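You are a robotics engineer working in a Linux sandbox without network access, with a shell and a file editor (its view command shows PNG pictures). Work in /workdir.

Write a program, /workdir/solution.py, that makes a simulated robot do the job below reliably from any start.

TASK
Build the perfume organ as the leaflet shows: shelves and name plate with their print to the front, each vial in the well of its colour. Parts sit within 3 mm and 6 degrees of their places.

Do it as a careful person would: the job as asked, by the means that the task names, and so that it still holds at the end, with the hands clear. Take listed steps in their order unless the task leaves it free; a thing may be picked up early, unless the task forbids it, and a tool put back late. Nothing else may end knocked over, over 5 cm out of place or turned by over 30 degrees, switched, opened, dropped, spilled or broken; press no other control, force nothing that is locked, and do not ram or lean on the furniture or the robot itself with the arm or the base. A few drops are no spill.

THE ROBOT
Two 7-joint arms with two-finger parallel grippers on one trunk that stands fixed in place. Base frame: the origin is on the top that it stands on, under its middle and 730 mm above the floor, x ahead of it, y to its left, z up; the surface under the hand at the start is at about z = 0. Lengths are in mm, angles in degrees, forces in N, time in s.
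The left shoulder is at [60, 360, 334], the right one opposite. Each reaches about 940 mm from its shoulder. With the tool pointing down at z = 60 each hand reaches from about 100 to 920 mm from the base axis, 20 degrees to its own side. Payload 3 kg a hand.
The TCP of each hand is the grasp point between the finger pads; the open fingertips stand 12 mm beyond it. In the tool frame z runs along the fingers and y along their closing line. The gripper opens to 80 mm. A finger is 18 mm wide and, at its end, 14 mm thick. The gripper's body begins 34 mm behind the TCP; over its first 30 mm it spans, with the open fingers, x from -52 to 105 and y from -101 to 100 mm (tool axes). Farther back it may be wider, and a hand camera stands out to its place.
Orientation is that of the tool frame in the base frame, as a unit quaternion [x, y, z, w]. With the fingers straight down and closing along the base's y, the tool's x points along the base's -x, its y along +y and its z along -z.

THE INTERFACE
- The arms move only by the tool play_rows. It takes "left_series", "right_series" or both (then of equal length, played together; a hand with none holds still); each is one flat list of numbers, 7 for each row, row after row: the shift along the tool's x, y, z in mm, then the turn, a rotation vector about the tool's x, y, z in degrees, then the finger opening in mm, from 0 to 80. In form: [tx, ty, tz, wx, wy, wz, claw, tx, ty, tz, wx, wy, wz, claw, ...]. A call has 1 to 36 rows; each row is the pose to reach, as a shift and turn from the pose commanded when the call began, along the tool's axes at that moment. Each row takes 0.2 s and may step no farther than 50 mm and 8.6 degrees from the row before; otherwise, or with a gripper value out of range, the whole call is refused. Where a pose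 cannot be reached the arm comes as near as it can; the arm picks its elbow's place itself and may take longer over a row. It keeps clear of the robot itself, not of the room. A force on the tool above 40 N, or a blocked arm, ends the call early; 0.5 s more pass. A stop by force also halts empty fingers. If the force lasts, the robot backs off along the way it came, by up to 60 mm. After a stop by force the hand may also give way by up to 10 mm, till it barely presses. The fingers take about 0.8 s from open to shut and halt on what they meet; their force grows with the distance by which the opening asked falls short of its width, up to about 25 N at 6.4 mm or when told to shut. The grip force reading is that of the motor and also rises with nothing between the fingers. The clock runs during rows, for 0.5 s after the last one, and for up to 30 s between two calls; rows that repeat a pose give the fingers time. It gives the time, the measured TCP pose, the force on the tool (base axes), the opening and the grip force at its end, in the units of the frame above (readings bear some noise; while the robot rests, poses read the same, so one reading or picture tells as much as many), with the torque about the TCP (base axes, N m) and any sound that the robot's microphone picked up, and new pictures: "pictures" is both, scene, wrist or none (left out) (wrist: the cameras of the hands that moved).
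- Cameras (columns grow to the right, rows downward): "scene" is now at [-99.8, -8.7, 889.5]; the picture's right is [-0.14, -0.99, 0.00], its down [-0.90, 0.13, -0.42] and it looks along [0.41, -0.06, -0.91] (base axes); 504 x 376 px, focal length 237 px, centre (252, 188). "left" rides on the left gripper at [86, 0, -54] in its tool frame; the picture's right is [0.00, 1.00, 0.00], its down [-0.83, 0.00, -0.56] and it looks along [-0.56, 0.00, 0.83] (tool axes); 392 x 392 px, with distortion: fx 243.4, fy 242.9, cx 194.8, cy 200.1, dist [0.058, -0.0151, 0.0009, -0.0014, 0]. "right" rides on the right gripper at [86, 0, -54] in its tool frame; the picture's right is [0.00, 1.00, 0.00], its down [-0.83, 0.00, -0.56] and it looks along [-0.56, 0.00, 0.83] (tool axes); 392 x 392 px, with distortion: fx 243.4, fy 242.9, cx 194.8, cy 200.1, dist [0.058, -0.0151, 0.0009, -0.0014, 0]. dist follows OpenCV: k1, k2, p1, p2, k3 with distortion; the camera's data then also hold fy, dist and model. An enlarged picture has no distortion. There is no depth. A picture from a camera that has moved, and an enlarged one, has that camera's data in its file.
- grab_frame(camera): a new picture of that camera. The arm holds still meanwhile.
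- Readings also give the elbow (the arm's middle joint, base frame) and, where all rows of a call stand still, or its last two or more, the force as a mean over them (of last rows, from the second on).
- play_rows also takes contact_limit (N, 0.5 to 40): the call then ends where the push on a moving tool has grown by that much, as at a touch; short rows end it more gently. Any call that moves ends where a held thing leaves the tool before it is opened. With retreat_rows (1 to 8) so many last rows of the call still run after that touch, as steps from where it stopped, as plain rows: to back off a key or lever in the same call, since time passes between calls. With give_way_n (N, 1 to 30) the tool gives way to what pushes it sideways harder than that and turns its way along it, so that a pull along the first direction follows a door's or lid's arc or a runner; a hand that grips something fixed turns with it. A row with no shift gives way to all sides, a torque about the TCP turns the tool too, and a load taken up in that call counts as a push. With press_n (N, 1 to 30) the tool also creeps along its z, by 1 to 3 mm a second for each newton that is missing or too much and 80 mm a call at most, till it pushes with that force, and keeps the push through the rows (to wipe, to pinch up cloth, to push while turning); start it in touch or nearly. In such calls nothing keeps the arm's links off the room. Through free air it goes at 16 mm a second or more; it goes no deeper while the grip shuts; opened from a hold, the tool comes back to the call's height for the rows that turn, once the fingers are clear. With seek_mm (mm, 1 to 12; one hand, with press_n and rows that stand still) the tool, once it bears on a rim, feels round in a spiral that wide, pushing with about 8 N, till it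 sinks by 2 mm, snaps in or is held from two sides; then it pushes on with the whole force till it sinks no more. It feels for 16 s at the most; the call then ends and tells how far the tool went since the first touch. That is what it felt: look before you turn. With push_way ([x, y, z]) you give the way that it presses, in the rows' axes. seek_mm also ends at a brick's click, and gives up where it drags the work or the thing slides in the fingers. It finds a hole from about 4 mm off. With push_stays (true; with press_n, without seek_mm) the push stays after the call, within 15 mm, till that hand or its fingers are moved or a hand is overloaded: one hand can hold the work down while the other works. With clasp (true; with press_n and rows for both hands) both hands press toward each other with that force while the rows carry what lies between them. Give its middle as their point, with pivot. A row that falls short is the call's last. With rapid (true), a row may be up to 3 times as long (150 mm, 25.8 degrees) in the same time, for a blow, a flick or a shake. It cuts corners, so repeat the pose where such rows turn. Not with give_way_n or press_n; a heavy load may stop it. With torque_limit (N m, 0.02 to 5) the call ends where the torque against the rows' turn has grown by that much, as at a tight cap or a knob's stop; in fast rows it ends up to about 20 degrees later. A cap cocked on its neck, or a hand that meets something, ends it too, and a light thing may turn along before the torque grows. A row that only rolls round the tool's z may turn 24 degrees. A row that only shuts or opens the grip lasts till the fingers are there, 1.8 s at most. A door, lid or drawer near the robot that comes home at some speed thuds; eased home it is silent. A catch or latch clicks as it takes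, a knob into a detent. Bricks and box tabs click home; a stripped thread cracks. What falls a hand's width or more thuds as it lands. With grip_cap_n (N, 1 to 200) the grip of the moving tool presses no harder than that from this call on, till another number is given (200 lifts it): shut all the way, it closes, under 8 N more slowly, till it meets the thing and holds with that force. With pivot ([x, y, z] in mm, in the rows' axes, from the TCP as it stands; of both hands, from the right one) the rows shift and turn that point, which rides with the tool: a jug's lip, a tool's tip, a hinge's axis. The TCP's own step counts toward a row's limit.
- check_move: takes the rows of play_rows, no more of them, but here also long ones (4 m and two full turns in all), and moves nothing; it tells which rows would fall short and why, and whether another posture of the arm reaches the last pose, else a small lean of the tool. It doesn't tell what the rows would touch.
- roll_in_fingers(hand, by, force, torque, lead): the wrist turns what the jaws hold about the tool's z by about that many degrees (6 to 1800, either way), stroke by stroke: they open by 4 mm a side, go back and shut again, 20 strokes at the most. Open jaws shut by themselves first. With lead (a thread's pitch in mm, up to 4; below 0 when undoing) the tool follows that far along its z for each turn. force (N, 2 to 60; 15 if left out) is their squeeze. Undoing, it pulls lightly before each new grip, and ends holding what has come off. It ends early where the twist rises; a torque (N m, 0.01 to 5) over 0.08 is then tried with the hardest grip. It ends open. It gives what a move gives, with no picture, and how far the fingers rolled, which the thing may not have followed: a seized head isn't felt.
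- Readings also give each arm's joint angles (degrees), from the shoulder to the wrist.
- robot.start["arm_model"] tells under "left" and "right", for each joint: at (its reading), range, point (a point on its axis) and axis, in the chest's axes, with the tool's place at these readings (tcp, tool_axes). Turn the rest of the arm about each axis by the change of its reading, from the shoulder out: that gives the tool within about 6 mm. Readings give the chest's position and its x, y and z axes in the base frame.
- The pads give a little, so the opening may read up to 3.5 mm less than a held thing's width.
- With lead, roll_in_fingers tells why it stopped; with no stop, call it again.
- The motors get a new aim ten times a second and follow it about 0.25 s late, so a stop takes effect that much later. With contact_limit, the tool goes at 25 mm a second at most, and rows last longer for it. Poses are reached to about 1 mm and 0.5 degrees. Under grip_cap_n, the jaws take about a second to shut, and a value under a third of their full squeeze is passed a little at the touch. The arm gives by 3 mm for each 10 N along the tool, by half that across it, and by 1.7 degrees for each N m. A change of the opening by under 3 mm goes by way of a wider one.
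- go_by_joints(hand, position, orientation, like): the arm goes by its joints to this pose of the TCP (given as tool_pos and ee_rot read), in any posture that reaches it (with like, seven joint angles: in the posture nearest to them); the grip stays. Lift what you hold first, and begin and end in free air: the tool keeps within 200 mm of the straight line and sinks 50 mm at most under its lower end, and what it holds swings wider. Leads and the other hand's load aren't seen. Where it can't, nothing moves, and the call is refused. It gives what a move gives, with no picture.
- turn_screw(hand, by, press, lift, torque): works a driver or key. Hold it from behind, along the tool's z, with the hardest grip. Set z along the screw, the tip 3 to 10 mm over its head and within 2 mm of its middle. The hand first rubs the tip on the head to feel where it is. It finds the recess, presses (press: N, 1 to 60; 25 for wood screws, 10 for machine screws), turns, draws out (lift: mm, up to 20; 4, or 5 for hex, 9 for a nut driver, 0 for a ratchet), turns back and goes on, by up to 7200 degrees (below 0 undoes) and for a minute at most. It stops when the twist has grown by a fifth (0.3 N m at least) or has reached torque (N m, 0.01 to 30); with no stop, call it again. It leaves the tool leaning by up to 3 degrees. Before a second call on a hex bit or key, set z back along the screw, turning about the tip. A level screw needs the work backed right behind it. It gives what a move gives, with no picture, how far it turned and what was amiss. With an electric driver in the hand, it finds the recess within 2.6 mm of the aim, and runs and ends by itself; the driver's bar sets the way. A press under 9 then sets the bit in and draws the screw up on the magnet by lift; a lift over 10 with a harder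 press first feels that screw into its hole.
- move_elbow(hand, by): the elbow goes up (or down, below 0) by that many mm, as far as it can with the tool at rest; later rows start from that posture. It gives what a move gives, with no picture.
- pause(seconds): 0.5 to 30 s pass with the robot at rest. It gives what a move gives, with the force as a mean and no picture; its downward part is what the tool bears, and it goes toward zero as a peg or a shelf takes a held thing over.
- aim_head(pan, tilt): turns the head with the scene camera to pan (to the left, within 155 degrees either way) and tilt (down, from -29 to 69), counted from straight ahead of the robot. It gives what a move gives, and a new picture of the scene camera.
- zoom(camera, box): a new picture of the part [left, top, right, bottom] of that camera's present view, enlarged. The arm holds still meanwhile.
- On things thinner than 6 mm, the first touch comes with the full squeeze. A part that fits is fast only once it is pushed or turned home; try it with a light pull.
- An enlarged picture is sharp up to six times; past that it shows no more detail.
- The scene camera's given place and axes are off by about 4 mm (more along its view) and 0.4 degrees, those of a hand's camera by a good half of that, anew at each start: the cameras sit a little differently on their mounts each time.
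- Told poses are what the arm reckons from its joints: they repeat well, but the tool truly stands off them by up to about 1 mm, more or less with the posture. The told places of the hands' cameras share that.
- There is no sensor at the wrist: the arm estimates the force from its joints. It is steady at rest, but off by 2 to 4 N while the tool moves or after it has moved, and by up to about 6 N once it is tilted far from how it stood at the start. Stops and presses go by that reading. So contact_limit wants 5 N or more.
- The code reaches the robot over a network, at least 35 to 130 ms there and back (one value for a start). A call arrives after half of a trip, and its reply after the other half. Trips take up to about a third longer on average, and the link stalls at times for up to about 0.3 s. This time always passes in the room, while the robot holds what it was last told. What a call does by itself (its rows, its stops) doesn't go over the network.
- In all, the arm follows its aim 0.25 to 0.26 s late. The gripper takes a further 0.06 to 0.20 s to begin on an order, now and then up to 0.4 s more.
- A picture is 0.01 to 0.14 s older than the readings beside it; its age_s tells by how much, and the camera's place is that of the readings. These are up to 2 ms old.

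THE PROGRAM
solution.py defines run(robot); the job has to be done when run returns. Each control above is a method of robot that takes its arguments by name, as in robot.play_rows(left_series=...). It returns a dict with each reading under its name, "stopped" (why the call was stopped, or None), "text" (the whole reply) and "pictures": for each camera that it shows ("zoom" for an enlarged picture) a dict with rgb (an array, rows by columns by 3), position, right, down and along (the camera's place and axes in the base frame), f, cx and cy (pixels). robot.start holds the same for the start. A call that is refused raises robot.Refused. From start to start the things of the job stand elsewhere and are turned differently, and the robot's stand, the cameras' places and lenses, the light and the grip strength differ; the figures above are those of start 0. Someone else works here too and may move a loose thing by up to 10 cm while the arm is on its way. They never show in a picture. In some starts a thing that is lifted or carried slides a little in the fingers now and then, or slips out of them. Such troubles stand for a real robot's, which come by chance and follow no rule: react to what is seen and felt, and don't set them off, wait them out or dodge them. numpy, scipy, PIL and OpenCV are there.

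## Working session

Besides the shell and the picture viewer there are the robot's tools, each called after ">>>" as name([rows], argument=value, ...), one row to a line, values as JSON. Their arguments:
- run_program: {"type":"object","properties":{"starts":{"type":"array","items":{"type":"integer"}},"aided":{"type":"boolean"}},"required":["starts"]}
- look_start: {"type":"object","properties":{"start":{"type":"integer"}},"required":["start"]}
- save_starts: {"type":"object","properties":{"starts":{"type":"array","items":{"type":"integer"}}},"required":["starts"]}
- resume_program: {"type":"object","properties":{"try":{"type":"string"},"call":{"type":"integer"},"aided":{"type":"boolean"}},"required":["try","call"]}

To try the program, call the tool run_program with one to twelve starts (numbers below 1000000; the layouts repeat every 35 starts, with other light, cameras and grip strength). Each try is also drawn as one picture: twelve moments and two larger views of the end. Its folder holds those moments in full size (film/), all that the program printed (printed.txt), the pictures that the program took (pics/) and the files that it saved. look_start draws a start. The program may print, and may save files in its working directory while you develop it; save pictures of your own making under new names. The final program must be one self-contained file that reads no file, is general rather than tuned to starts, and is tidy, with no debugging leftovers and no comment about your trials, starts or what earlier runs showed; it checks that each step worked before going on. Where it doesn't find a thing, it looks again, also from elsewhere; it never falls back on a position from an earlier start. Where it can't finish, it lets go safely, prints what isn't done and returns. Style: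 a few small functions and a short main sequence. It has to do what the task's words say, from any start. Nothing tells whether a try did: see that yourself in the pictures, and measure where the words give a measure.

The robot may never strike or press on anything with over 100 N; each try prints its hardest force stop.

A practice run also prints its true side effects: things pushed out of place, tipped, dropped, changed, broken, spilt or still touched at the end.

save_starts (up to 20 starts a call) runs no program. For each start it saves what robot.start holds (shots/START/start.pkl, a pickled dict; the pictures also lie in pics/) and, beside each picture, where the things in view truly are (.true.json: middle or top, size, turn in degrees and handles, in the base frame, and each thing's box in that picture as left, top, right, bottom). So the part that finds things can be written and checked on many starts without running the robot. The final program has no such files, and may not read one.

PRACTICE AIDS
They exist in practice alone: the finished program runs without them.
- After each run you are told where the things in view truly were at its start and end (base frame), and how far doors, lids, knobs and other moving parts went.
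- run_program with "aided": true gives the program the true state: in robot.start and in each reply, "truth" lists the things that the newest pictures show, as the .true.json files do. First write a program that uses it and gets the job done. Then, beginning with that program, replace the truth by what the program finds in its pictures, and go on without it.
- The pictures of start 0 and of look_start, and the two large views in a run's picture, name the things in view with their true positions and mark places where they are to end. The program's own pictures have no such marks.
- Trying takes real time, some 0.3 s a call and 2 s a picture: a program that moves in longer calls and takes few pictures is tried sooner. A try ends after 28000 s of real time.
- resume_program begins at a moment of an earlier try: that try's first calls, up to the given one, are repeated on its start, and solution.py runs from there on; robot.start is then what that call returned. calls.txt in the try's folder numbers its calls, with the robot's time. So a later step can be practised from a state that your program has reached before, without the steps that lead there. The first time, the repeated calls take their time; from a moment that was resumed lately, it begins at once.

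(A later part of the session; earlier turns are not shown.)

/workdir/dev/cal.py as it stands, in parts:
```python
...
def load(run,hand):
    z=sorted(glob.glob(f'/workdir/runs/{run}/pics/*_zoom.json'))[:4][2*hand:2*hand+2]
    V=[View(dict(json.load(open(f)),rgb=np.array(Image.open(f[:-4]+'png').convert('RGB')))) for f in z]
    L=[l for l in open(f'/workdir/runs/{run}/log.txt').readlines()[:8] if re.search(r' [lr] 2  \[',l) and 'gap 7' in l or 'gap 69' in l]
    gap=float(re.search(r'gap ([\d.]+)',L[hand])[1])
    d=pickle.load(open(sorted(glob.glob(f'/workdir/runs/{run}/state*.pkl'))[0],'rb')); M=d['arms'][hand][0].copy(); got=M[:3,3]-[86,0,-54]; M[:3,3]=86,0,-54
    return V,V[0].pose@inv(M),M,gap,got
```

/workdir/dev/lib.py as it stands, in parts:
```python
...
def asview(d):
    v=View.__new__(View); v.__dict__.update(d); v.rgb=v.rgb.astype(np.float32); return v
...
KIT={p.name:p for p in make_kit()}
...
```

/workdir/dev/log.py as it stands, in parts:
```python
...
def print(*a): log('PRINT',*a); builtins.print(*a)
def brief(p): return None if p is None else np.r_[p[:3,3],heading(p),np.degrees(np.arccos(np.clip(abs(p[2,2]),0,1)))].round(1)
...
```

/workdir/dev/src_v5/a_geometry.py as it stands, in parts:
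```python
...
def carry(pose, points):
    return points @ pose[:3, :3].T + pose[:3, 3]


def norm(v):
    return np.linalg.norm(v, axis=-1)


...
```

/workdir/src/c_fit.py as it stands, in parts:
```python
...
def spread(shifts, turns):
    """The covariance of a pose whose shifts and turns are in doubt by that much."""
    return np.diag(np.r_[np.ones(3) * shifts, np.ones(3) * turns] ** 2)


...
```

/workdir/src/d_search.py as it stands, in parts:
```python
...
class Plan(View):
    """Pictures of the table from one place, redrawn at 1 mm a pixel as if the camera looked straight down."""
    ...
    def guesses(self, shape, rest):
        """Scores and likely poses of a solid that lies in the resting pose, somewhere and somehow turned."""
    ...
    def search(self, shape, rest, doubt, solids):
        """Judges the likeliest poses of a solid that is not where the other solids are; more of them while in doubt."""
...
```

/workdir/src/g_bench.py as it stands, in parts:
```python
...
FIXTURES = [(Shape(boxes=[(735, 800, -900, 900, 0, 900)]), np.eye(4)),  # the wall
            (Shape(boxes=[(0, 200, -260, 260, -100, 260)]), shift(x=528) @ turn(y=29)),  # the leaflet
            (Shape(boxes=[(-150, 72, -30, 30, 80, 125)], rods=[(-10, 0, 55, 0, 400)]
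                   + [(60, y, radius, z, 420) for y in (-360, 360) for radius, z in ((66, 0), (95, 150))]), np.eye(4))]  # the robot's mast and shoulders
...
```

```bash
cd /workdir; sed -n 270,520p src/g_bench.py; cat dev/log.py; cat dev/sum.sh
```

```text
        self.look_down()
        slide = max((self.free_slide(wanted * np.array([1, slope, 0])) for slope in (0, -0.15, 0.15)), key=lambda s: abs(s[0]))
        behind = {grip: aside for grip in base.grips for at in [(pose @ grip.pose - pose)[:3, 3]]
                  if at @ slide < 0 and (aside := abs(np.cross(at, unit(slide))[2])) < 75}
        rated = self.rate(base, pose, itertools.product(self.arms, behind))
        for stroke, widest in ((slide, 45), (min(45, norm(slide)) * unit(slide), 75)) if norm(slide) > 30 else ():
            options = {(arm, grip): rating - behind[grip] / 5 for (arm, grip), rating in rated.items() if behind[grip] < widest}
            if choice := self.choose(base, options, shift(*stroke) @ pose):
                self.push(*choice, stroke)
                self.survey()
                return self.make_room() if norm((base.pose - pose)[:3, 3]) > 20 else None

    def push(self, arm, grip, slide):
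        self.move_organ(self.inspect(arm, self.base, self.base.pose @ grip.pose, [self.base.pose]))
        self.travel(arm, self.base.pose @ grip.pose @ shift(z=-45))
        if not arm.glide(self.base.pose @ grip.pose, 3, contact_limit=7):
            arm.glide(shift(*slide + [0, 0, 2]) @ arm.aim, 5, contact_limit=25)
            arm.glide(shift(*-3 * unit(slide)) @ arm.aim @ shift(z=-20), 4)

    def bare_spots(self, part):
        """Poses in which the part can stand on the bare table, or with its middle on a bare tray; the central ones first."""
        half = np.ptp(part.shape.corners, axis=0)[:2] / 2 + 7
        grounds = {z: np.array([[x, y, 0] for x in np.arange(-a, a, 4) for y in np.arange(-b, b, 4)])
                   for z, (a, b) in ((0, half), (TRAY_TOP, np.minimum(half, 60)))}
        for x, y in sorted(itertools.product(range(150, 520, 24), range(-400, 401, 50)), key=lambda p: np.hypot(p[0] - 350, p[1])):
            for z, yaw in itertools.product(grounds, range(0, 360, 45)):
                pose = shift(x, y, z) @ turn(z=yaw)
                if self.plan.bare(carry(pose, grounds[z]), z) and clearance(part.shape, pose, self.solids(part) + FIXTURES) > 18:
                    yield pose

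    def ways_home(self, part):
        return self.rate(part, part.goal, [(arm, grip) for arm in self.arms for grip in part.grips if grip.homing])

    def halts(self, part, here):
        """Bare spots to which an option rated here can take the part and from which another takes it home."""
        home, rated = self.ways_home(part), []
        first, second = best(here, 6), best(home, 6)
        for spot in self.bare_spots(part) if first and second else ():
            good = [other for worth, other in rated if worth > 9]
            if len(good) < 12 and all(norm(between(spot, other)) > 45 for other in good) \
                    and (there := self.rate(part, spot, first)) and (onward := self.rate(part, spot, second)):
                rated.append((min(max(min(onward[o], home[o]) for o in onward), max(there.values()) + 10), spot))
        return [(spot, here) for _, spot in sorted(rated, key=lambda r: -round(r[0] / 2))[:12]]

    def meetings(self, part, here):
        """Poses in the air, each with an option rated here that holds the part out there for the other hand to take.
        The giving hand points across and ahead, and the taking hand not much the other way."""
        home, rated = self.ways_home(part), {}
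        poses = [meeting @ shift(*-part.shape.middle) for meeting in MEETINGS]
        for k, pose in enumerate(poses):
            gives, takes = (self.rate(part, pose, [(arm, grip) for arm, grip in best(options, 16)
                                                   if (pose @ grip.pose)[:2, 2] @ [0.5, -0.87 * arm.outward] > least])
                            for options, least in ((here, 0.6), (home, -0.4)))
            for give in gives:
                free = [takes[take] for take in takes if take[0] is not give[0] and clearance(*give[1].hand, [take[1].hand]) > 6]
                if free:
                    rated[k, give] = min(here[give], gives[give]) + max(free)
        return [(poses[k], {give: 0}) for k, give in best(rated, 12)]

    def route(self, part):
        """An arm and a grip for the part, and where it changes grips if that one cannot bring it home."""
        holder, failed = self.holder, [arm for arm, _ in part.attempts]
        here = {(holder, holder.load.grip): 0} if holder else self.rate(part, part.pose)
        here = {o: rating - 8 * part.attempts.count(o) for o, rating in here.items() if failed.count(o[0]) < 2} or here
        direct = {o: rating for o, rating in here.items() if o[1].homing and not (holder and holder.load.tries > 1)}
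        if choice := self.choose(part, direct, part.goal):
            return *choice, None
        self.look_down()
        for stops in (self.halts, self.meetings):
            for spot, options in stops(part, here):
                if choice := self.choose(part, options, spot):
                    return *choice, spot
        raise Trouble(f"no hand can bring the {part.name} to its place")

    def pick(self, arm, part, grip):
        self.travel(arm, grip.upon(part.pose) @ shift(z=-45))
        pose, share = self.refit(part, [arm.look(part.corners)], spread((1, 1, 0.3), 0.3), arm)
        if share < 0.45:
            raise Trouble(f"the {part.name} is not where it was")
        part.pose = pose
        tool = grip.upon(part.pose)
        why = arm.glide(tool @ shift(z=-14), 10) or arm.glide(tool, 2.5, contact_limit=7)
        if why and norm((arm.pose - tool)[:3, 3]) > 3:
            raise Trouble(why)
        arm.grip(0.0)
        if abs(arm.gap - grip.width) > 3.8:
            arm.grip(grip.opening)
            raise Trouble(f"the fingers missed the {part.name}")
        giver, part.attempts = self.holder, ()
        arm.load = Load(part, replace(grip, pose=inv(grip.stance(part.pose)) @ arm.pose, righting=0),
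                        giver.load.origin if giver else part.pose)
        if giver:
            self.join_in(giver)
            self.release(giver, 90)
            self.call_up(arm)
        arm.follow(straight(arm.aim, shift(z=LIFT) @ arm.aim, 5) + [shift(z=LIFT) @ arm.aim])
        if not arm.holds:
            raise Trouble(f"the {part.name} has slipped")

    def fetch(self, part):
        """Gets the part into a hand, after a close look. Returns that arm and the spot where it changes grips."""
        for _ in range(3):
            arm, grip, spot = self.route(part)
            if arm.load:
                return arm, spot
            part.attempts += ((arm, grip),)
            guess = part.pose
            part.pose = self.inspect(arm, part, grip.upon(guess), [guess] + [guess @ move for move in part.lookalikes])
            here = self.rate(part, part.pose, [(arm, grip)])
            if norm(between(guess, part.pose)) < 25 and self.choose(part, here, part.goal if spot is None else spot):
                self.pick(arm, part, grip)
                return arm, spot
        raise Trouble(f"the {part.name} cannot be got into a good grip")

    def release(self, arm, back=30):
        load, arm.load = arm.load, None
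        arm.grip(load.grip.opening)
        arm.glide(arm.aim @ shift(z=-back), 6)

    def set_down(self, arm, spot):
        self.travel(arm, shift(z=HOVER) @ spot @ arm.load.grip.pose)
        self.sight_load(arm)
        arm.follow(straight(arm.aim, shift(z=20) @ spot @ arm.load.grip.pose, 10, 3))
        arm.glide(shift(z=-6) @ spot @ arm.load.grip.pose, 2, contact_limit=5)
        self.release(arm)

    def hand_over(self, giver, meeting):
        """Holds the load out to the other hand, which takes it by a grip that can bring it home."""
        part, taker = giver.load.part, next(arm for arm in self.arms if arm is not giver)
        options = [(arm, grip) for arm, grip in self.ways_home(part) if arm is taker]
        self.travel(giver, meeting @ giver.load.grip.pose)
        self.sight_load(giver)
        self.join_in(taker)
        for _, grip in best(self.rate(part, part.pose, options), 4):
            taker.opening = grip.opening
            if self.way_to(taker, grip.upon(part.pose) @ shift(z=-45), tail=[grip.upon(part.pose)]):
                return self.pick(taker, part, grip)
        raise Trouble(f"the {part.name} cannot be handed over")

    def sink(self, arm, tool, above):
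        """Lowers the hand to the tool's pose; where its load meets a rim, it tries a little to the side."""
        for k in range(10):
            aside = shift(*0.5 * np.sqrt(k) * np.array([np.cos(2.4 * k), np.sin(2.4 * k)]))
            if why := arm.glide(shift(z=above) @ aside @ tool, 3, contact_limit=10):
                raise Trouble(why)
            arm.glide(shift(z=-1.5) @ aside @ tool, 1.0, contact_limit=5)
            if not arm.holds:
                raise Trouble(f"the {arm.load.part.name} has slipped")
            if (arm.pose - tool)[2, 3] < above / 5:
                return aside
        raise Trouble(f"the {arm.load.part.name} does not go in")

    def line_up(self, arm):
        """Brings the load to just above its place, looking at both on the way."""
        load, part = arm.load, arm.load.part
        self.travel(arm, part.above(HOVER) @ load.grip.pose)
        for doubt in (4, 1):
            self.sight_seat(arm, part, doubt)
            if not self.sight_load(arm) or clearance(hand_shape(arm.gap), part.goal @ load.grip.pose, self.solids(part)) < -0.5:
                raise Trouble(f"the {part.name} lies badly in the hand")
            if doubt > 1:
                arm.follow(straight(arm.aim, part.above(part.depth + 14) @ load.grip.pose, 5, 2), contact_limit=10)

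    def put(self, arm):
        arm.load.tries += 1
        self.line_up(arm)
        part, grip = arm.load.part, arm.load.grip
        if grip.corner is None:
            self.sink(arm, part.goal @ grip.pose, part.depth + 3)
        else:
            def corner_at(x, z, tilt):
                return shift(z=z) @ part.goal @ grip.corner @ shift(x) @ turn(y=tilt) @ inv(grip.corner) @ grip.pose
            aside = self.sink(arm, corner_at(-2.5, part.depth - 4, 3), 7)
            arm.glide(aside @ corner_at(0.8, part.depth - 4, 3), 1.5)
            arm.glide(aside @ corner_at(0.8, part.depth - 4, 0), 1.5)
            arm.glide(aside @ corner_at(0.3, -1.5, 0), 1.0, contact_limit=5)
        part.placed_with = arm, grip
        self.release(arm)

    def bring(self, part):
        """Takes the part to its place, by way of a bare spot or the other hand if need be."""
        for _ in range(3):
            arm, spot = self.fetch(part)
            if spot is None:
                return self.put(arm)
            self.set_down(arm, spot) if spot[2, 3] <= TRAY_TOP else self.hand_over(arm, spot)
        raise Trouble(f"the {part.name} cannot be got into a good grip")

    def verify(self, part):
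        """Looks whether the part sits in its place; before it is taken for loose, the organ is looked at again."""
        arm, grip = part.placed_with
        part.pose = self.inspect(arm, part, part.goal @ grip.pose, [part.seat, shift(z=part.depth) @ part.goal])
        if not part.seated:
            part.placed_with = None
            self.sight_seat(arm, part, 4)
        if not part.seated:
            raise Trouble(f"the {part.name} does not sit right")
        part.done, part.placed_with = True, (arm, grip)

    def install(self, part):
        """Sees to it that the part sits in its place. Tells whether it had to be moved."""
        if part.pose is None:
            raise Trouble(f"the {part.name} is not to be seen")
        if moved := not part.placed_with:
            self.make_room()
            self.bring(part)
        self.verify(part)
        return moved

    def take_stock(self):
        """Feels whether the load is still in the hand, and looks where everything is."""
        if arm := self.holder:
            arm.grip(0.0)
            if arm.gap < 2:
                arm.load.part.pose, arm.load = None, None
        self.survey()

    def build(self):
        """Looks over the table and installs what is missing. Tells whether there was nothing left to move."""
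        self.take_stock() if self.ready else self.get_ready()
        return not any([self.install(part) for part in self.parts if not part.done])

    def clear_away(self):
        """Sets down what a hand still holds, and takes the hands out of the way."""
        if arm := self.holder:
            part, here = arm.load.part, {(arm, arm.load.grip): 0}
            spots = itertools.chain(self.bare_spots(part), [arm.load.origin])
            if (spot := next((spot for spot in spots if self.choose(part, here, spot)), None)) is not None:
                self.set_down(arm, spot)
        self.call_up(None)


def attempt(robot, work):
    """What the work returns; None, with a word on why, if it went wrong."""
    try:
        return work()
    except (Trouble, robot.Refused) as why:
        print(why)
        return None


def run(robot):
    bench, progress = Bench(robot), []
    while not attempt(robot, bench.build):
        progress.append(len(bench.built))
        if progress.count(progress[-1]) > 5 or len(progress) > 30:
            break
    attempt(robot, bench.clear_away)
    print("not done:", [part.name for part in bench.parts if not part.done])
import pickle,time,builtins,traceback,os
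np.set_printoptions(suppress=True,precision=2,linewidth=200)
LOG=open('log.txt','w'); CLOCK=[0,0]
T0=time.time()
def log(*a): builtins.print('%4.0f'%(time.time()-T0),'%4.0f #%d'%tuple(CLOCK),*a,file=LOG,flush=True)
def print(*a): log('PRINT',*a); builtins.print(*a)
def brief(p): return None if p is None else np.r_[p[:3,3],heading(p),np.degrees(np.arccos(np.clip(abs(p[2,2]),0,1)))].round(1)
def draw(view,items,solids,k=1.5):
    im=cv2.resize(np.clip(view.rgb,0,255).astype(np.uint8),None,fx=k,fy=k,interpolation=cv2.INTER_CUBIC)
    for shape,pose in items:
        s=Scan(shape,pose,view,[x for x in solids if x[1] is not pose],0)
        if len(s.at):
            o,c=s.nearest_edges()
            for p,oo,cc in zip(s.at,o,c):
                cv2.circle(im,tuple(np.rint((p*k-.5)*4).astype(int)),4 if k>1 else 2,(0,255,0) if abs(oo)<1.3 and cc>.3 else (255,0,0),-1,cv2.LINE_AA,2)
    return im
NF=[0,0]
def state(b): return {p.name:(p.pose,p.done,p.placed_with and (p.placed_with[0].name,p.placed_with[1].__dict__)) for p in b.parts}
_refit=Lookout.refit
def refit(self,part,views,doubt,arm,guess=None):
    g=part.pose if guess is None else guess; r=_refit(self,part,views,doubt,arm,guess); NF[0]+=1
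    solids=self.solids(part)+[(hand_shape(arm.gap),arm.pose)]
    if views:
        im=np.hstack([draw(v,[(part.shape,r[0])],solids) for v in views]); cv2.putText(im,'%d %s %.2f'%(NF[0],part.name,r[1]),(4,18),0,.6,(255,255,0),2)
        cv2.imwrite('fit%03d.jpg'%NF[0],im[...,::-1])
    pickle.dump(dict(name=part.name,guess=g,views=[dict(v.__dict__,rgb=v.rgb.astype(np.uint8)) for v in views],doubt=doubt,others=[(p.name,p.pose) for p in self.parts if p is not part and p.pose is not None],hand=(arm.gap,arm.pose),result=r),open('fit%03d.pkl'%NF[0],'wb'))
    log('  fit',NF[0],part.name,'%.2f'%r[1],'d',between(g,r[0]),'at',brief(r[0]))
    return r
Lookout.refit=refit
_fit=fit
def fit(shape,guess,views,doubt,solids=()):
    r=_fit(shape,guess,views,doubt,solids)
    import sys
    if sys._getframe(1).f_code.co_name=='sight_seat':
        NF[0]+=1; im=draw(views[0],[(shape,r[0])],solids); cv2.putText(im,'%d organ %.2f'%(NF[0],r[1]),(4,18),0,.6,(255,255,0),2); cv2.imwrite('fit%03d.jpg'%NF[0],im[...,::-1])
        b=sys._getframe(1).f_locals['self']; arm=sys._getframe(1).f_locals['arm']
        pickle.dump(dict(name='organ',built=[p.name for p in b.built],guess=guess,views=[dict(v.__dict__,rgb=v.rgb.astype(np.uint8)) for v in views],doubt=doubt,others=[(p.name,p.pose) for p in b.parts if not p.done and p.pose is not None],hand=(arm.gap,arm.pose),result=r),open('fit%03d.pkl'%NF[0],'wb'))
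        log('  fit',NF[0],'organ','%.2f'%r[1],'d',between(guess,r[0]),'at',brief(r[0]))
    return r
_Plan=Plan.__init__
PL=[]
def _pi(self,views): self.raw=[dict(v.__dict__,rgb=v.rgb.astype(np.uint8)) for v in views]; _Plan(self,views); PL.append(self)
Plan.__init__=_pi
_survey=Lookout.survey
def survey(self):
    before=state(self); NF[1]+=1; PL.clear(); log('survey',NF[1])
    try: _survey(self)
    finally:
        for k,plan in enumerate(PL):
            n='plan%d%s'%(NF[1],'_lr'[k].strip('_'))
            pickle.dump(dict(views=plan.raw,before=before,after=state(self)),open(n+'.pkl','wb'))
            cv2.imwrite(n+'.jpg',draw(plan,self.solids(),self.solids(),1)[...,::-1])
        if PL:
            if len(PL)>1: log('  NOTE hand plans',len(PL)-1)
            for p in self.parts:
                if p.pose is None or before[p.name][0] is None or norm(between(p.pose,before[p.name][0]))>2 or p.done!=before[p.name][1]: log('  NOTE' if NF[1]>1 or p.pose is None else '  seen',p.name,brief(p.pose),p.done)
Lookout.survey=survey
class Spy:
    def __init__(s,r): s._r=r; s.start=r.start; s.Refused=r.Refused
    def __getattr__(s,n):
        f=getattr(s._r,n)
        def call(**k):
            d=f(**k); CLOCK[0]=d.get('clock',CLOCK[0]); CLOCK[1]+=1
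            if n=='check_move' and 'every row' not in d['text']: log('  check:',d['text'][:200].replace('\n',' | '))
            if n in('play_rows','go_by_joints'):
                h=k.get('hand') or ('left' if 'left_series' in k else 'right')
                extra=[l for l in d['text'].split('\n') if not l.startswith(('left_','right_','chest','head','clock','left joints','right joints')) and 'stops so far' not in l[:40]]
                s.last=('   ',h[0],len(k.get(h+'_series',[]))//7,{a:b for a,b in k.items() if 'series' not in a} or '',d[h+'_tool_pos'],'gap',d[h+'_finger_gap'],'F',d[h+'_ft_force'],' | '.join(extra).replace('the force on the tool changed by as much as was asked; the commanded pose now lies on the row\'s line, as far along as the tool got','touch')[:330])
            return d
        return call
for _n in('hand_over','pick','put','install','route','set_down','clear_away'):
    def _w(f,n):
        def g(self,*a,**k):
            log(n,*[x.name for x in a if hasattr(x,'name')])
            if n=='install': pickle.dump(dict(parts=state(self),busy=self.busy and self.busy.name,arms=[(x.mount,x.opening) for x in self.arms]),open('state%d.pkl'%CLOCK[1],'wb'))
            r=f(self,*a,**k)
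            if n=='route': log('  ->',r[0].name,between(np.eye(4),r[1].pose@turn(x=180)),'' if r[2] is None else ('NOTE spot',brief(r[2])))
            if n=='install': log('  sits',between(a[0].seat,a[0].pose))
            return r
        return g
    if hasattr(Bench,_n): setattr(Bench,_n,_w(getattr(Bench,_n),_n))
_play=Arm.play
def play(self,poses,*a,**k):
    r=_play(self,poses,*a,**k); log(*self.robot.last,'err',(self.pose-poses[-1])[:3,3].round(1),r and 'contact_limit' not in k and 'WHY '+r or '',len(poses)>7 and 'contact_limit' not in k and np.degrees(self.joints).round().astype(int).tolist() or ''); return r
Arm.play=play
_run=run
def run(robot):
    try: _run(Spy(robot))
    except Exception: log('TROUBLE',traceback.format_exc()); raise
_re=Arm.raise_elbow
def raise_elbow(self):
    j=np.degrees(self.joints).round(); p=self.pose; _re(self); log('    elbow',self.name[0],j,np.degrees(self.joints).round(),between(p,self.pose))
Arm.raise_elbow=raise_elbow
_ah=Lookout.align_head
def align_head(self):
    p=self.head.whole.pose.copy(); _ah(self); log('  head off',(self.head.whole.pose-p)[:3,3],*[a.mount[:3,3]-LENS for a in self.arms])
Lookout.align_head=align_head
# short summary of a run's log
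grep -v "END" /workdir/runs/$1/log.txt | awk '/install|TROUBLE|survey|NOTE/ {print} /fit [0-9]+/ {for(i=1;i<=NF;i++) if($i=="d"&&$(i-1)<0.6) print} /stopped|thud|click/ && !/touch/ {print} /contact_limit.: 5/ {n++; if(n==4) print "   pecks", $0} /put /{n=0}' | cut -c1-${2:-170}
```

```bash
cd /workdir; ls runs; ls runs/041_start54 | head -30; bash dev/sum.sh 041_start54 200 | tail -90
```

```text
002_start1
003_start0
004_start0
005_start0
006_start0
007_start0
008_start0
009_start0
010_start10
010_start12
010_start14
010_start15
010_start19
010_start3
010_start4
010_start5
010_start6
010_start8
011_start3
011_start4
012_start0
013_start0
014_start0
015_start0
016_start0
017_start0
018_start0
018_start1
019_start0
020_start0
021_start15
021_start6
022_start10
022_start6
023_start10
024_start10
024_start6
025_start6
026_start10
027_start10
027_start5
027_start6
027_start8
028_start5
029_start5
030_start5
031_start5
031_start6
032_start5
032_start6
033_start11
033_start12
033_start15
033_start16
033_start5
033_start7
034_start10
034_start11
034_start14
034_start15
034_start5
034_start7
035_start7
036_start0
036_start10
036_start11
036_start14
036_start15
036_start17
036_start18
036_start19
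036_start4
036_start5
036_start6
036_start8
037_start0
037_start2
038_start1
038_start12
038_start13
038_start16
038_start18
038_start2
038_start3
038_start9
039_start12
039_start3
040_start11
040_start18
040_start36
040_start37
040_start38
040_start44
040_start47
040_start48
040_start54
040_start8
041_start18
041_start36
041_start37
041_start39
041_start40
041_start41
041_start42
041_start44
041_start51
041_start54
calls.txt
film
film.png
fit001.jpg
fit001.pkl
fit002.jpg
fit002.pkl
fit003.jpg
fit003.pkl
fit004.jpg
fit004.pkl
fit005.jpg
fit005.pkl
fit006.jpg
fit006.pkl
fit007.jpg
fit007.pkl
fit008.jpg
fit008.pkl
fit009.jpg
fit009.pkl
fit010.jpg
fit010.pkl
fit011.jpg
fit011.pkl
fit012.jpg
fit012.pkl
fit013.jpg
fit013.pkl
fit014.jpg
  59   38 #27 survey 1
 219   46 #34 install left side
 300  136 #81 install right side
 396  203 #132   fit 25 right side 0.54 d [-0.22  0.45 -3.05  0.23  0.12  0.09] at [ 418.6 -103.5   13.4  -91.7    0.3]
 396  203 #132 install cream shelf
 464  255 #176 install rose shelf
 513  296 #207   fit 58 right side 0.00 d [ 0.  0.  0.  0.  0. -0.] at [ 418.4 -104.6    6.8  -91.7    0. ]
 532  312 #221 install teal shelf
 570  343 #250   fit 76 left side 0.00 d [ 0.  0.  0.  0.  0. -0.] at [423.1  86.8   7.  -91.6   0. ]
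 594  360 #264 install yellow vial
 660  423 #311 install orange vial
 712  470 #354 install green vial
 767  518 #398 install pink vial
 835  567 #442 install purple vial
 893  616 #486 install white vial
 910  636 #508     l 8  [415.5, -99.6, 182.4] gap 0.0 F [0.2, -1.0, 1.2] stopped in row 8 (left hand): the held thing left the tool; the commanded pose is now the measured one err [ -4.9 -34.  -17.4] 
 910  636 #508 PRINT stopped in row 8 (left hand): the held thing left the tool; the commanded pose is now the measured one
 910  636 #509 survey 2
1009  707 #540   NOTE hand plans 2
1009  707 #540   NOTE white vial [ 438.7 -459.7    8.   -89.3    0.1] False
1009  707 #540 install white vial
1021  725 #550   fit 155 white vial 0.04 d [ 2.6  -1.21 -3.88 -0.12  1.12  0.  ] at [ 437.5 -462.3    4.1  -89.3    1.1]
1021  725 #550   fit 156 white vial 0.04 d [ 0.67 -0.44  0.18  0.04 -0.01  0.  ] at [ 437.1 -463.     4.3  -89.3    1.1]
1021  725 #550 survey 3
1111  789 #580   NOTE hand plans 2
1111  789 #580   NOTE white vial [ 52.3 260.9   8.1 -90.    1.4] False
1111  789 #580 install white vial
1128  804 #587 survey 4
1221  866 #614   NOTE hand plans 2
1221  866 #614   NOTE white vial [ 445.3 -442.8   20.   -90.     0.6] False
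1221  866 #614 install white vial
1234  882 #624   fit 157 white vial 0.10 d [ 6.6  -0.26  7.24  0.57  0.12 -0.  ] at [ 445.  -449.4   27.2  -90.     1.1]
1234  882 #624   fit 158 white vial 0.12 d [-0.14 -1.06 -0.71 -0.16 -0.07  0.  ] at [ 444.  -449.3   26.4  -90.     1. ]
1234  882 #624 survey 5
1323  947 #655   NOTE hand plans 2
1323  947 #655   NOTE white vial None False
1323  947 #655 install white vial
1323  947 #655 survey 6
1414 1021 #685   NOTE hand plans 2
1414 1021 #685   NOTE white vial [ 446.5 -449.7    8.   -90.     0.5] False
1414 1021 #685 install white vial
1429 1038 #695   fit 159 white vial 0.01 d [ 6.3  -8.64 -6.58  0.46  1.06  0.  ] at [ 437.9 -456.1    1.4  -90.     1.1]
1429 1038 #695   fit 160 white vial 0.01 d [ 1.28 -8.46 -1.69  0.09  0.25 -0.  ] at [ 429.5 -457.3   -0.4  -90.     1.4]
```

View /workdir/runs/041_start54/plan2.jpg

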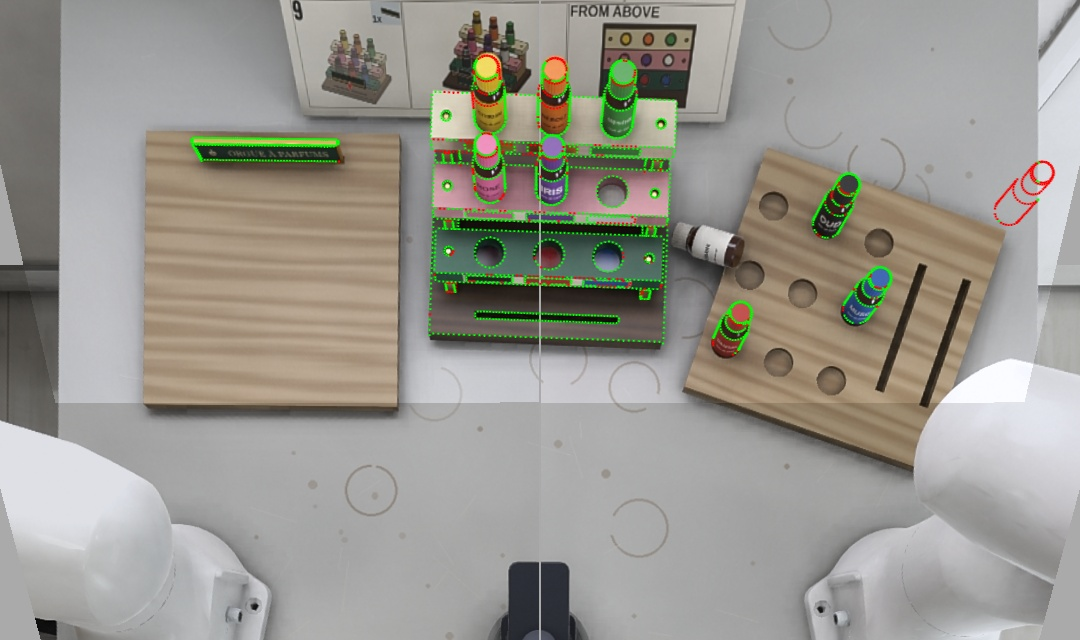

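```bash
cd /workdir; grep -n "install white vial" -A32 runs/041_start54/log.txt | head -40 | cut -c1-230; cat dev/lib.py; cat dev/resurvey.py
```

```text
398: 893  616 #486 install white vial
399- 893  616 #486 route white vial
400- 895  616 #488   -> left [ 0.  0. 63. -0. -0. 90.] 
401- 896  620 #490     l 7  [371.2, -225.7, 156.5] gap 34.3 F [0.1, -1.6, 2.4]  err [-0.5  0.2  0.4]  
402- 899  622 #494     l 3  [349.0, -292.2, 156.2] gap 34.3 F [1.5, -0.1, 2.8]  err [ 0.3 -0.2 -0.1]  
403- 900  623 #496   fit 153 white vial 0.95 d [ 0.35  0.72  1.73  0.51  0.06 -0.02] at [ 360.4 -259.6    9.9 -109.2    0.3]
404- 901  623 #498 pick left white vial
405- 902  625 #500     l 3  [360.0, -259.0, 118.6] gap 34.3 F [-1.3, -0.1, 1.0]  err [-0.   0.3  0.7]  
406- 903  626 #502   fit 154 white vial 0.98 d [ 0.07 -0.16  0.31  0.    0.01 -0.  ] at [ 360.3 -259.6   10.3 -109.2    0.3]
407- 904  628 #503     l 5  [359.9, -259.3, 87.0] gap 34.3 F [-1.0, -0.2, 0.5]  err [-0.1  0.1 -0.3]  
408- 905  630 #504     l 7 {'contact_limit': 7} [360.0, -259.1, 73.2] gap 34.3 F [-0.9, -0.8, 0.8]  err [-0.   0.3 -0.1]  
409- 906  631 #505     l 2  [360.0, -259.1, 73.2] gap 20.4 F [-1.0, -0.5, 1.7]  err [-0.   0.2 -0. ]  
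410- 908  633 #506     l 7  [360.6, -259.0, 103.3] gap 20.4 F [-2.1, -2.1, 0.2]  err [0.6 0.2 0.1]  
411- 908  633 #506 put left
412- 910  636 #508     l 8  [415.5, -99.6, 182.4] gap 0.0 F [0.2, -1.0, 1.2] stopped in row 8 (left hand): the held thing left the tool; the commanded pose is now the measured one err [ -4.9 -34.  -17.4] WHY stopped in row 8 (left
413- 910  636 #508 PRINT stopped in row 8 (left hand): the held thing left the tool; the commanded pose is now the measured one
414- 910  636 #509     l 2  [414.8, -100.1, 182.3] gap 0.0 F [-0.3, 0.0, 1.7]  err [-0.7 -0.5 -0.1]  
415- 910  636 #509 survey 2
416- 916  645 #512     l 13  [220.6, 800.5, 420.2] gap 0.0 F [0.9, -1.0, 1.9]  err [0.6 0.5 0.2]  [-157, 62, 119, 119, -51, 99, 32]
417- 917  646 #513     elbow l [-157.   62.  119.  119.  -51.   99.   32.] [-163.   54.  119.  120.  -45.   92.   27.] [ 0.05 -0.72  0.1  -0.    0.    0.26]
418- 956  670 #519     l 21  [430.2, 360.5, 327.8] gap 0.0 F [-1.2, -1.6, 1.8]  err [ 0.2  0.6 -2.2]  [-106, 69, 122, 145, -52, 90, -45]
419- 987  696 #529     l 35  [218.3, 798.9, 420.8] gap 0.0 F [1.3, -1.8, 2.2]  err [-1.7 -1.1  0.8]  [-156, 66, 120, 119, -53, 101, 33]
420- 988  697 #530     elbow l [-156.   66.  120.  119.  -53.  101.   33.] [-163.   55.  119.  120.  -46.   93.   27.] [-0.16 -0.48 -0.1   0.   -0.    0.  ]
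421- 991  702 #532     r 22  [430.4, -359.5, 329.5] gap 41.3 F [0.3, -1.9, -0.5]  err [ 0.4  0.6 -0.5]  [22, -34, -20, 150, -13, 63, -79]
422-1009  707 #540   NOTE hand plans 2
423-1009  707 #540   NOTE white vial [ 438.7 -459.7    8.   -89.3    0.1] False
424:1009  707 #540 install white vial
425-1009  707 #540 route white vial
426-1015  707 #542   -> right [  0.   0.  63.  -0.   0. -90.] 
427-1017  722 #544     r 13  [439.5, -494.7, 155.4] gap 34.3 F [0.5, 1.0, 0.5]  err [ 0.4 -0.  -0.6]  [3, -6, -23, 156, -4, 30, -17]
428-1019  724 #548     r 3  [438.7, -424.6, 155.5] gap 34.3 F [0.4, -1.6, -0.7]  err [ 0.5  0.1 -0.5]  
429-1021  725 #550   fit 155 white vial 0.04 d [ 2.6  -1.21 -3.88 -0.12  1.12  0.  ] at [ 437.5 -462.3    4.1  -89.3    1.1]
430-1021  725 #550   fit 156 white vial 0.04 d [ 0.67 -0.44  0.18  0.04 -0.01  0.  ] at [ 437.1 -463.     4.3  -89.3    1.1]
431-1021  725 #550 PRINT the white vial is not where it was
432-1021  725 #550 survey 3
433-1023  729 #552     r 16  [220.3, -801.0, 418.5] gap 34.3 F [0.1, 0.4, -0.9]  err [ 0.3 -1.  -1.5]  [-25, -22, -39, 123, -14, 75, 1]
434-1024  731 #553     elbow r [-25. -22. -39. 123. -14.  75.   1.] [-39. -19. -27. 123.  -9.  74.  -3.] [ 0.2   0.46 -0.5   0.04 -0.16 -0.16]
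435-1061  753 #559     l 22  [429.8, 360.9, 328.5] gap 0.0 F [0.2, 0.1, 2.5]  err [-0.2  1.  -1.5]  [-106, 69, 122, 145, -53, 90, -45]
436-1092  778 #569     l 35  [220.3, 799.7, 419.4] gap 0.0 F [-0.1, -1.5, 1.0]  err [ 0.3 -0.3 -0.6]  [-156, 64, 119, 119, -53, 101, 33]
437-1093  779 #570     elbow l [-156.   64.  119.  119.  -53.  101.   33.] [-163.   53.  119.  120.  -45.   93.   27.] [-0.05 -0.08 -0.6  -0.06  0.1   0.  ]
import glob,pickle,sys,time
for f in sorted(glob.glob('/workdir/src/*.py')): exec(compile(open(f).read(),f,'exec'))
sys.path.insert(0,'/workdir/dev')
from rect import tile
np.set_printoptions(suppress=True,precision=2,linewidth=170)
def draw(view,items,solids=(),k=2,gain=1.0):
    im=cv2.resize(np.clip(view.rgb*gain,0,255).astype(np.uint8),None,fx=k,fy=k,interpolation=cv2.INTER_CUBIC)
    for shape,pose in items:
        s=Scan(shape,pose,view,[x for x in list(items)+list(solids) if x[1] is not pose],0)
        if not len(s.at): continue
        o,c=s.nearest_edges()
        for p,oo,cc in zip(s.at,o,c):
            cv2.circle(im,tuple(np.rint((p*k-.5)*4).astype(int)),4,(0,255,0) if abs(oo)<1.3 and cc>.3 else (255,0,0),-1,cv2.LINE_AA,2)
    return im
NAMES={'cream':'cream','pink':'rose','green':'teal'}
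def true_pose(t):
    n=t['name']; h=t['size'][2]
    return shift(*t['centre'])@turn(z=t['yaw'])@shift(z=-h/2)
def true_shape(t):
    n=t['name']
    if 'base' in n: return base_shape()
    if 'side' in n: return side_shape()
    if 'shelf' in n: return shelf_shape(NAMES[n.split()[0]])
    if 'vial' in n: return vial_shape(n.split()[0])
    if 'plate' in n: return plate_shape()
def asview(d):
    v=View.__new__(View); v.__dict__.update(d); v.rgb=v.rgb.astype(np.float32); return v
def moved(v,C):
    w=asview(dict(v.__dict__)); w.pose=v.pose@C; return w
KIT={p.name:p for p in make_kit()}
def replay(run,k):
    d=pickle.load(open(f'/workdir/runs/{run}/fit{k:03d}.pkl','rb'))
    d['views']=[asview(v) for v in d['views']]; d['shape']=joined([KIT[n] for n in d['built']]) if 'built' in d else KIT[d['name']].shape
    d['solids']=[(KIT[n].shape,p) for n,p in d['others']]+([(hand_shape(d['hand'][0]),d['hand'][1])] if d['hand'] else [])
    return d
def brief(p): return np.r_[p[:3,3],heading(p),between(level(p),p)[3:5]].round(2)
from syn import *
def resurvey(run,k=1,loud=False):
    b=Bench(Fake(start)); d=pickle.load(open(f'/workdir/runs/{run}/plan{k}.pkl','rb'))
    for p in b.parts: p.pose,p.done,pw=d['before'][p.name]; p.placed_with=pw
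    plan=Plan([asview(v) for v in d['views']]); n=[0]
    def plans():
        yield plan
        n[0]=1
    b.plans=plans
    M={}
    _l=plan.locate
    def loc(shape,*a):
        r=_l(shape,*a); M[next((p.name for p in b.parts if p.shape is shape),'base')]=r[0]; return r
    plan.locate=loc
    t=time.time(); b.survey()
    print(run,k,'%.0fs'%(time.time()-t),'needs hands' if n[0] else '',{a:round(v,2) for a,v in M.items() if v<1.75})
    for p in b.parts:
        o=d['after'][p.name][0]
        if loud or (o is None)!=(p.pose is None) or o is not None and norm(between(o,p.pose)[:3])>2: print('   ',p.name,None if p.pose is None else brief(p.pose),'was',None if o is None else brief(o))
    return b
if __name__=='__main__':
    for a in sys.argv[1:]: resurvey(*(a.split(':')[0],int((a+':1').split(':')[1])))
```

```bash
cd /workdir/dev; cat syn.py | head -60; cat fake.py; cat > t60.py <<'E'
from syn import *
run='041_start54'
for tag in ('','l','r'):
    d=pickle.load(open(f'/workdir/runs/{run}/plan2{tag}.pkl','rb'))
    plan=Plan([asview(v) for v in d['views']])
    solids=[(KIT[n].shape,s[0]) for n,s in d['after'].items() if n!='white vial' and s[0] is not None]+FIXTURES
    part=KIT['white vial']
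    doubt=spread((3,3,1.5),(1.5,1.5,2))
    for rest in part.rests:
        t=time.time()
        r=sorted(plan.search(part.shape,rest,doubt+spread((0,0,6),0),solids),key=lambda j:-j[0])[:3]
        print(tag,brief(rest),'%.0fs'%(time.time()-t),[(round(m,2),carry(p,part.shape.middle).round()) for m,p in r])
    g=sorted(plan.guesses(part.shape,part.rests[-1]),key=lambda g:-g[0])
    near=[(k,round(s,2),carry(p,part.shape.middle).round(),p[:3,2].round(2)) for k,(s,p) in enumerate(g) if norm(carry(p,part.shape.middle)[:2]-[404,-163])<15][:3]
    print('  top',g[0][0],carry(g[0][1],part.shape.middle),'near',near)
E
python3 t60.py
```

```text
from fake import *
import json,fake
def layout(s):
    t=json.load(open(glob.glob(f'/workdir/shots/{s}/**/*scene*.true.json',recursive=True)[0])); return t if isinstance(t,list) else t.get('things',t)
class Geo:
    def __init__(s,trays): s.trays=trays
    def bare(s,p,z=0):
        if z:
            ok=np.zeros(len(p),bool)
            for sh,po in s.trays[:1]: ok|=sh.distance(carry(inv(po),p*[1,1,0]+[0,0,6]))<-3
            for sh,po in s.trays[2:]: ok&=sh.distance(carry(inv(po),p*[1,1,0]+[0,0,15]))>3
            return (ok&(p[:,0]<470)&~((abs(p[:,1])>420)&(p[:,0]<330))).mean()>.99
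        ok=(p[:,0]>40)&(p[:,0]<np.where(abs(p[:,1])<260,535,640))&(abs(p[:,1])<470)&~((abs(p[:,1])>420)&(p[:,0]<330))
        for sh,po in s.trays: ok&=sh.distance(carry(inv(po),p*[1,1,0]+[0,0,1]))>3
        return ok.mean()>.96
def reaches(arm,poses):
    o=arm.shoulder*[1,-1,1]
    for p in poses:
        w,l=carry(p,np.array([WRIST,LENS]))
        if norm((w-o)[:2])<222 or norm((l-o)[:2])<170: return False
    return True
Arm.reaches=reaches
def look_down(b): b.call_up(None); b.plan=Geo(b.plan.trays[:2]+[q.solid for q in b.parts if q is b.base or 'shelf' in q.name])
Lookout.look_down=look_down
def make(seed):
    r=np.random.default_rng(seed)
    while 1:
        L,R=layout(r.integers(20)),layout(r.integers(20)); P={}
        for t in L:
            if 'shelf' in t['name']: P[NAMES[t['name'].split()[0]]+' shelf']=true_pose(t)
            if 'plate' in t['name']: P['name plate']=true_pose(t)
        sides=[true_pose(t) for t in R if 'side' in t['name']]
        for t in R:
            if 'vial' in t['name']: P[t['name'].split()[0]+' vial']=true_pose(t)
        if len(sides)<2 or len(P)<13: continue
        P['left side'],P['right side']=sides
        trays=[(Shape([(-128,128,-138,138,0,12)]),level(P['name plate'])@shift(y=-107,z=-4)),(Shape([(-128,128,-128,128,0,12)]),level(P['white vial'])@shift(45,0,-9))]
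        P['base']=shift(r.uniform(200,430),r.uniform(-45,30))@turn(z=90*r.integers(4)+r.uniform(-22,22))
        sol=trays+[(KIT[n].shape,p) for n,p in P.items() if n!='base']+FIXTURES
        if clearance(KIT['base'].shape,P['base'],sol)>10: return P,trays
def syn(seed,upto,base=None):
    P,trays=make(seed); b=fake.b=Bench(Fake(start)); fake.out=[]
    for a in b.arms: b.travel(a,a.rest)
    for p in b.parts: p.pose=P[p.name]
    if base: b.base.pose[0,3]=base
    b.by={p.name:p for p in b.parts}
    for p in b.parts[1:]:
        if p.name==upto: break
        p.pose=p.seat; p.done=True
    b.plan=Geo(trays+[p.solid for p in b.parts if p is b.base or 'shelf' in p.name]); return b,b.by[upto]
def why(b,p,pose):
    others=b.solids(p)+FIXTURES+[TABLE]
    for i,g in enumerate(p.grips):
        tool=g.upon(pose); gap=clearance(hand_shape(g.opening),tool,others,8)
        print(' %d g%.0f'%(i,gap),*([] if gap<1.5 else ['%s e%.0f c%.0f'%(a.name[0],a.chain.ease_at(tool),max([280, 230] - norm((carry(tool, np.array([WRIST, LENS])) - a.shoulder * [1, -1, 1])[:, :2]))) for a in b.arms]),end=';')
    print()
from lib import *
class Fake:
    def __init__(s,start): s.start=start
    def check_move(s,**k): return dict(text='every row is in reach')
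    def aim_head(s,**k): return s.start
start=pickle.load(open('/workdir/shots/0/start.pkl','rb'))
def follow(arm,way,**k):
    for p in way: arm.joints,_=arm.chain.solve(p,arm.joints,6)
    arm.aim=arm.pose=way[-1]
Arm.follow=follow
def play(arm,poses,opening=None,**k):
    if 'contact_limit' in k and k['contact_limit']==25: b.base.pose=shift(*(poses[-1]-arm.aim)[:3,3]*.95)@b.base.pose; out.append(f'push')
    if poses: follow(arm,poses)
Arm.play=play
import os
def bench(s):
    global b
    b=Bench(Fake(start))
    for a in b.arms: b.travel(a,a.rest)
    V=[View(p) for p in pickle.load(open(f'/workdir/runs/010_start{s}/S.pkl','rb'))['survey']]; b.plan=Plan(V)
    for p,q in zip(b.parts,pickle.load(open(f'/workdir/dev/cache_{s}.pkl','rb'))): p.pose=q
    return b
def from_run(run,k,which='after'):
    global b
    b=Bench(Fake(start))
    for a in b.arms: b.travel(a,a.rest)
    d=pickle.load(open(f'/workdir/runs/{run}/plan{k}.pkl','rb')); b.plan=Plan([asview(v) for v in d['views']])
    for p in b.parts: p.pose,p.done,_=d[which][p.name]
    b.by={p.name:p for p in b.parts}
    return b
def verbose():
    _w=Room.way_to
    def w(self,arm,goal,load=None,lead=(),tail=(),detours=DETOURS[:1]):
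        t=time.time(); r=_w(self,arm,goal,load,lead,tail,detours); start=[arm.aim,*lead][-1]
        print(' ok' if r else ' fail',arm.name,load and load.part.grips.index(load.grip),brief(start)[:4],brief(goal)[:4],'%.1fs'%(time.time()-t),r and (len(r),round(arm.chain.ease_along(r,arm.joints))))
        if r is None:
            for h in (0,100,200):
                a,bb=(shift(z=max(0,h+min(start[2,3],goal[2,3])-q[2,3]))@q for q in (start,goal))
                for laps in (0,-1,1):
                    c=arm.chain.arc(a,bb,laps); e=[round(arm.chain.ease_along(x,arm.joints)) for x in ([*lead,*straight(start,a),*c],[*lead,*straight(start,a),*c,*straight(bb,goal),*tail])]
                    if e[0]>0: print('   ',h,laps,e,self.is_clear(arm,[a],load,[]),''.join(str(int(self.is_clear(arm,[q],load,FIXTURES))) for q in c))
        return r
    Room.way_to=w
def options(b,p):
    here=b.rate(p,p.pose); home=b.rate(p,p.goal)
    print('here',[(a.name[0],p.grips.index(g),round(v)) for (a,g),v in here.items()]); print('home',[(a.name[0],p.grips.index(g),round(v)) for (a,g),v in home.items()])
Arm.raise_elbow=lambda s:None
 [0. 0. 8. 0. 0. 0.] 1s [(np.float64(1.25), array([ 53., 260.,  42.])), (np.float64(0.0), array([  50., -257.,   43.])), (np.float64(0.0), array([ 28., 264.,  43.]))]
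 [ 0.  0. 20.  0.  0.  0.] 1s [(np.float64(1.22), array([ 51., 257.,  53.])), (np.float64(0.0), array([  49., -253.,   53.])), (np.float64(0.0), array([ 569., -461.,   54.]))]
 [ 0.  0. 22. 90. 90.  0.] 7s [(np.float64(0.0), array([279., -93.,  22.])), (np.float64(0.0), array([277., -99.,  23.])), (np.float64(0.0), array([278., -85.,  22.]))]
  top 0.9966969245074624 [271.5 -91.6  22. ] near [(1007, np.float64(0.83), array([ 410., -162.,   22.]), array([0.5 , 0.87, 0.  ])), (1364, np.float64(0.82), array([ 409., -162.,   22.]), array([0.54, 0.84, 0.  ])), (1598, np.float64(0.81), array([ 406., -162.,   22.]), array([0.63, 0.78, 0.  ]))]
l [0. 0. 8. 0. 0. 0.] 1s [(np.float64(0.0), array([455., 463.,  42.])), (np.float64(0.0), array([430., 459.,  42.])), (np.float64(0.0), array([ 177., -303.,   42.]))]
l [ 0.  0. 20.  0.  0.  0.] 1s [(np.float64(0.0), array([430., 459.,  54.])), (np.float64(0.0), array([409., 448.,  54.])), (np.float64(0.0), array([442., 457.,  54.]))]
l [ 0.  0. 22. 90. 90.  0.] 7s [(np.float64(0.0), array([284.,  98.,  25.])), (np.float64(0.0), array([ 188., -269.,   22.])), (np.float64(0.0), array([288., 125.,  25.]))]
  top 0.9282953800543993 [520.49 -79.71  22.  ] near []
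r [0. 0. 8. 0. 0. 0.] 0s [(np.float64(1.45), array([ 439., -459.,   42.])), (np.float64(0.0), array([ 457., -459.,   42.])), (np.float64(0.0), array([ 463., -450.,   42.]))]
r [ 0.  0. 20.  0.  0.  0.] 0s [(np.float64(1.38), array([ 438., -460.,   54.])), (np.float64(0.0), array([ 460., -456.,   54.])), (np.float64(0.0), array([ 465., -442.,   56.]))]
r [ 0.  0. 22. 90. 90.  0.] 7s [(np.float64(0.0), array([459., 371.,  22.])), (np.float64(0.0), array([427., 371.,  22.])), (np.float64(0.0), array([490., 373.,  22.]))]
  top 0.943106329744382 [455.6 371.5  22. ] near [(946, np.float64(0.8), array([ 403., -168.,   22.]), array([0.54, 0.84, 0.  ])), (968, np.float64(0.8), array([ 404., -168.,   22.]), array([0.5 , 0.87, 0.  ])), (1272, np.float64(0.78), array([ 403., -168.,   22.]), array([0.59, 0.81, 0.  ]))]
```

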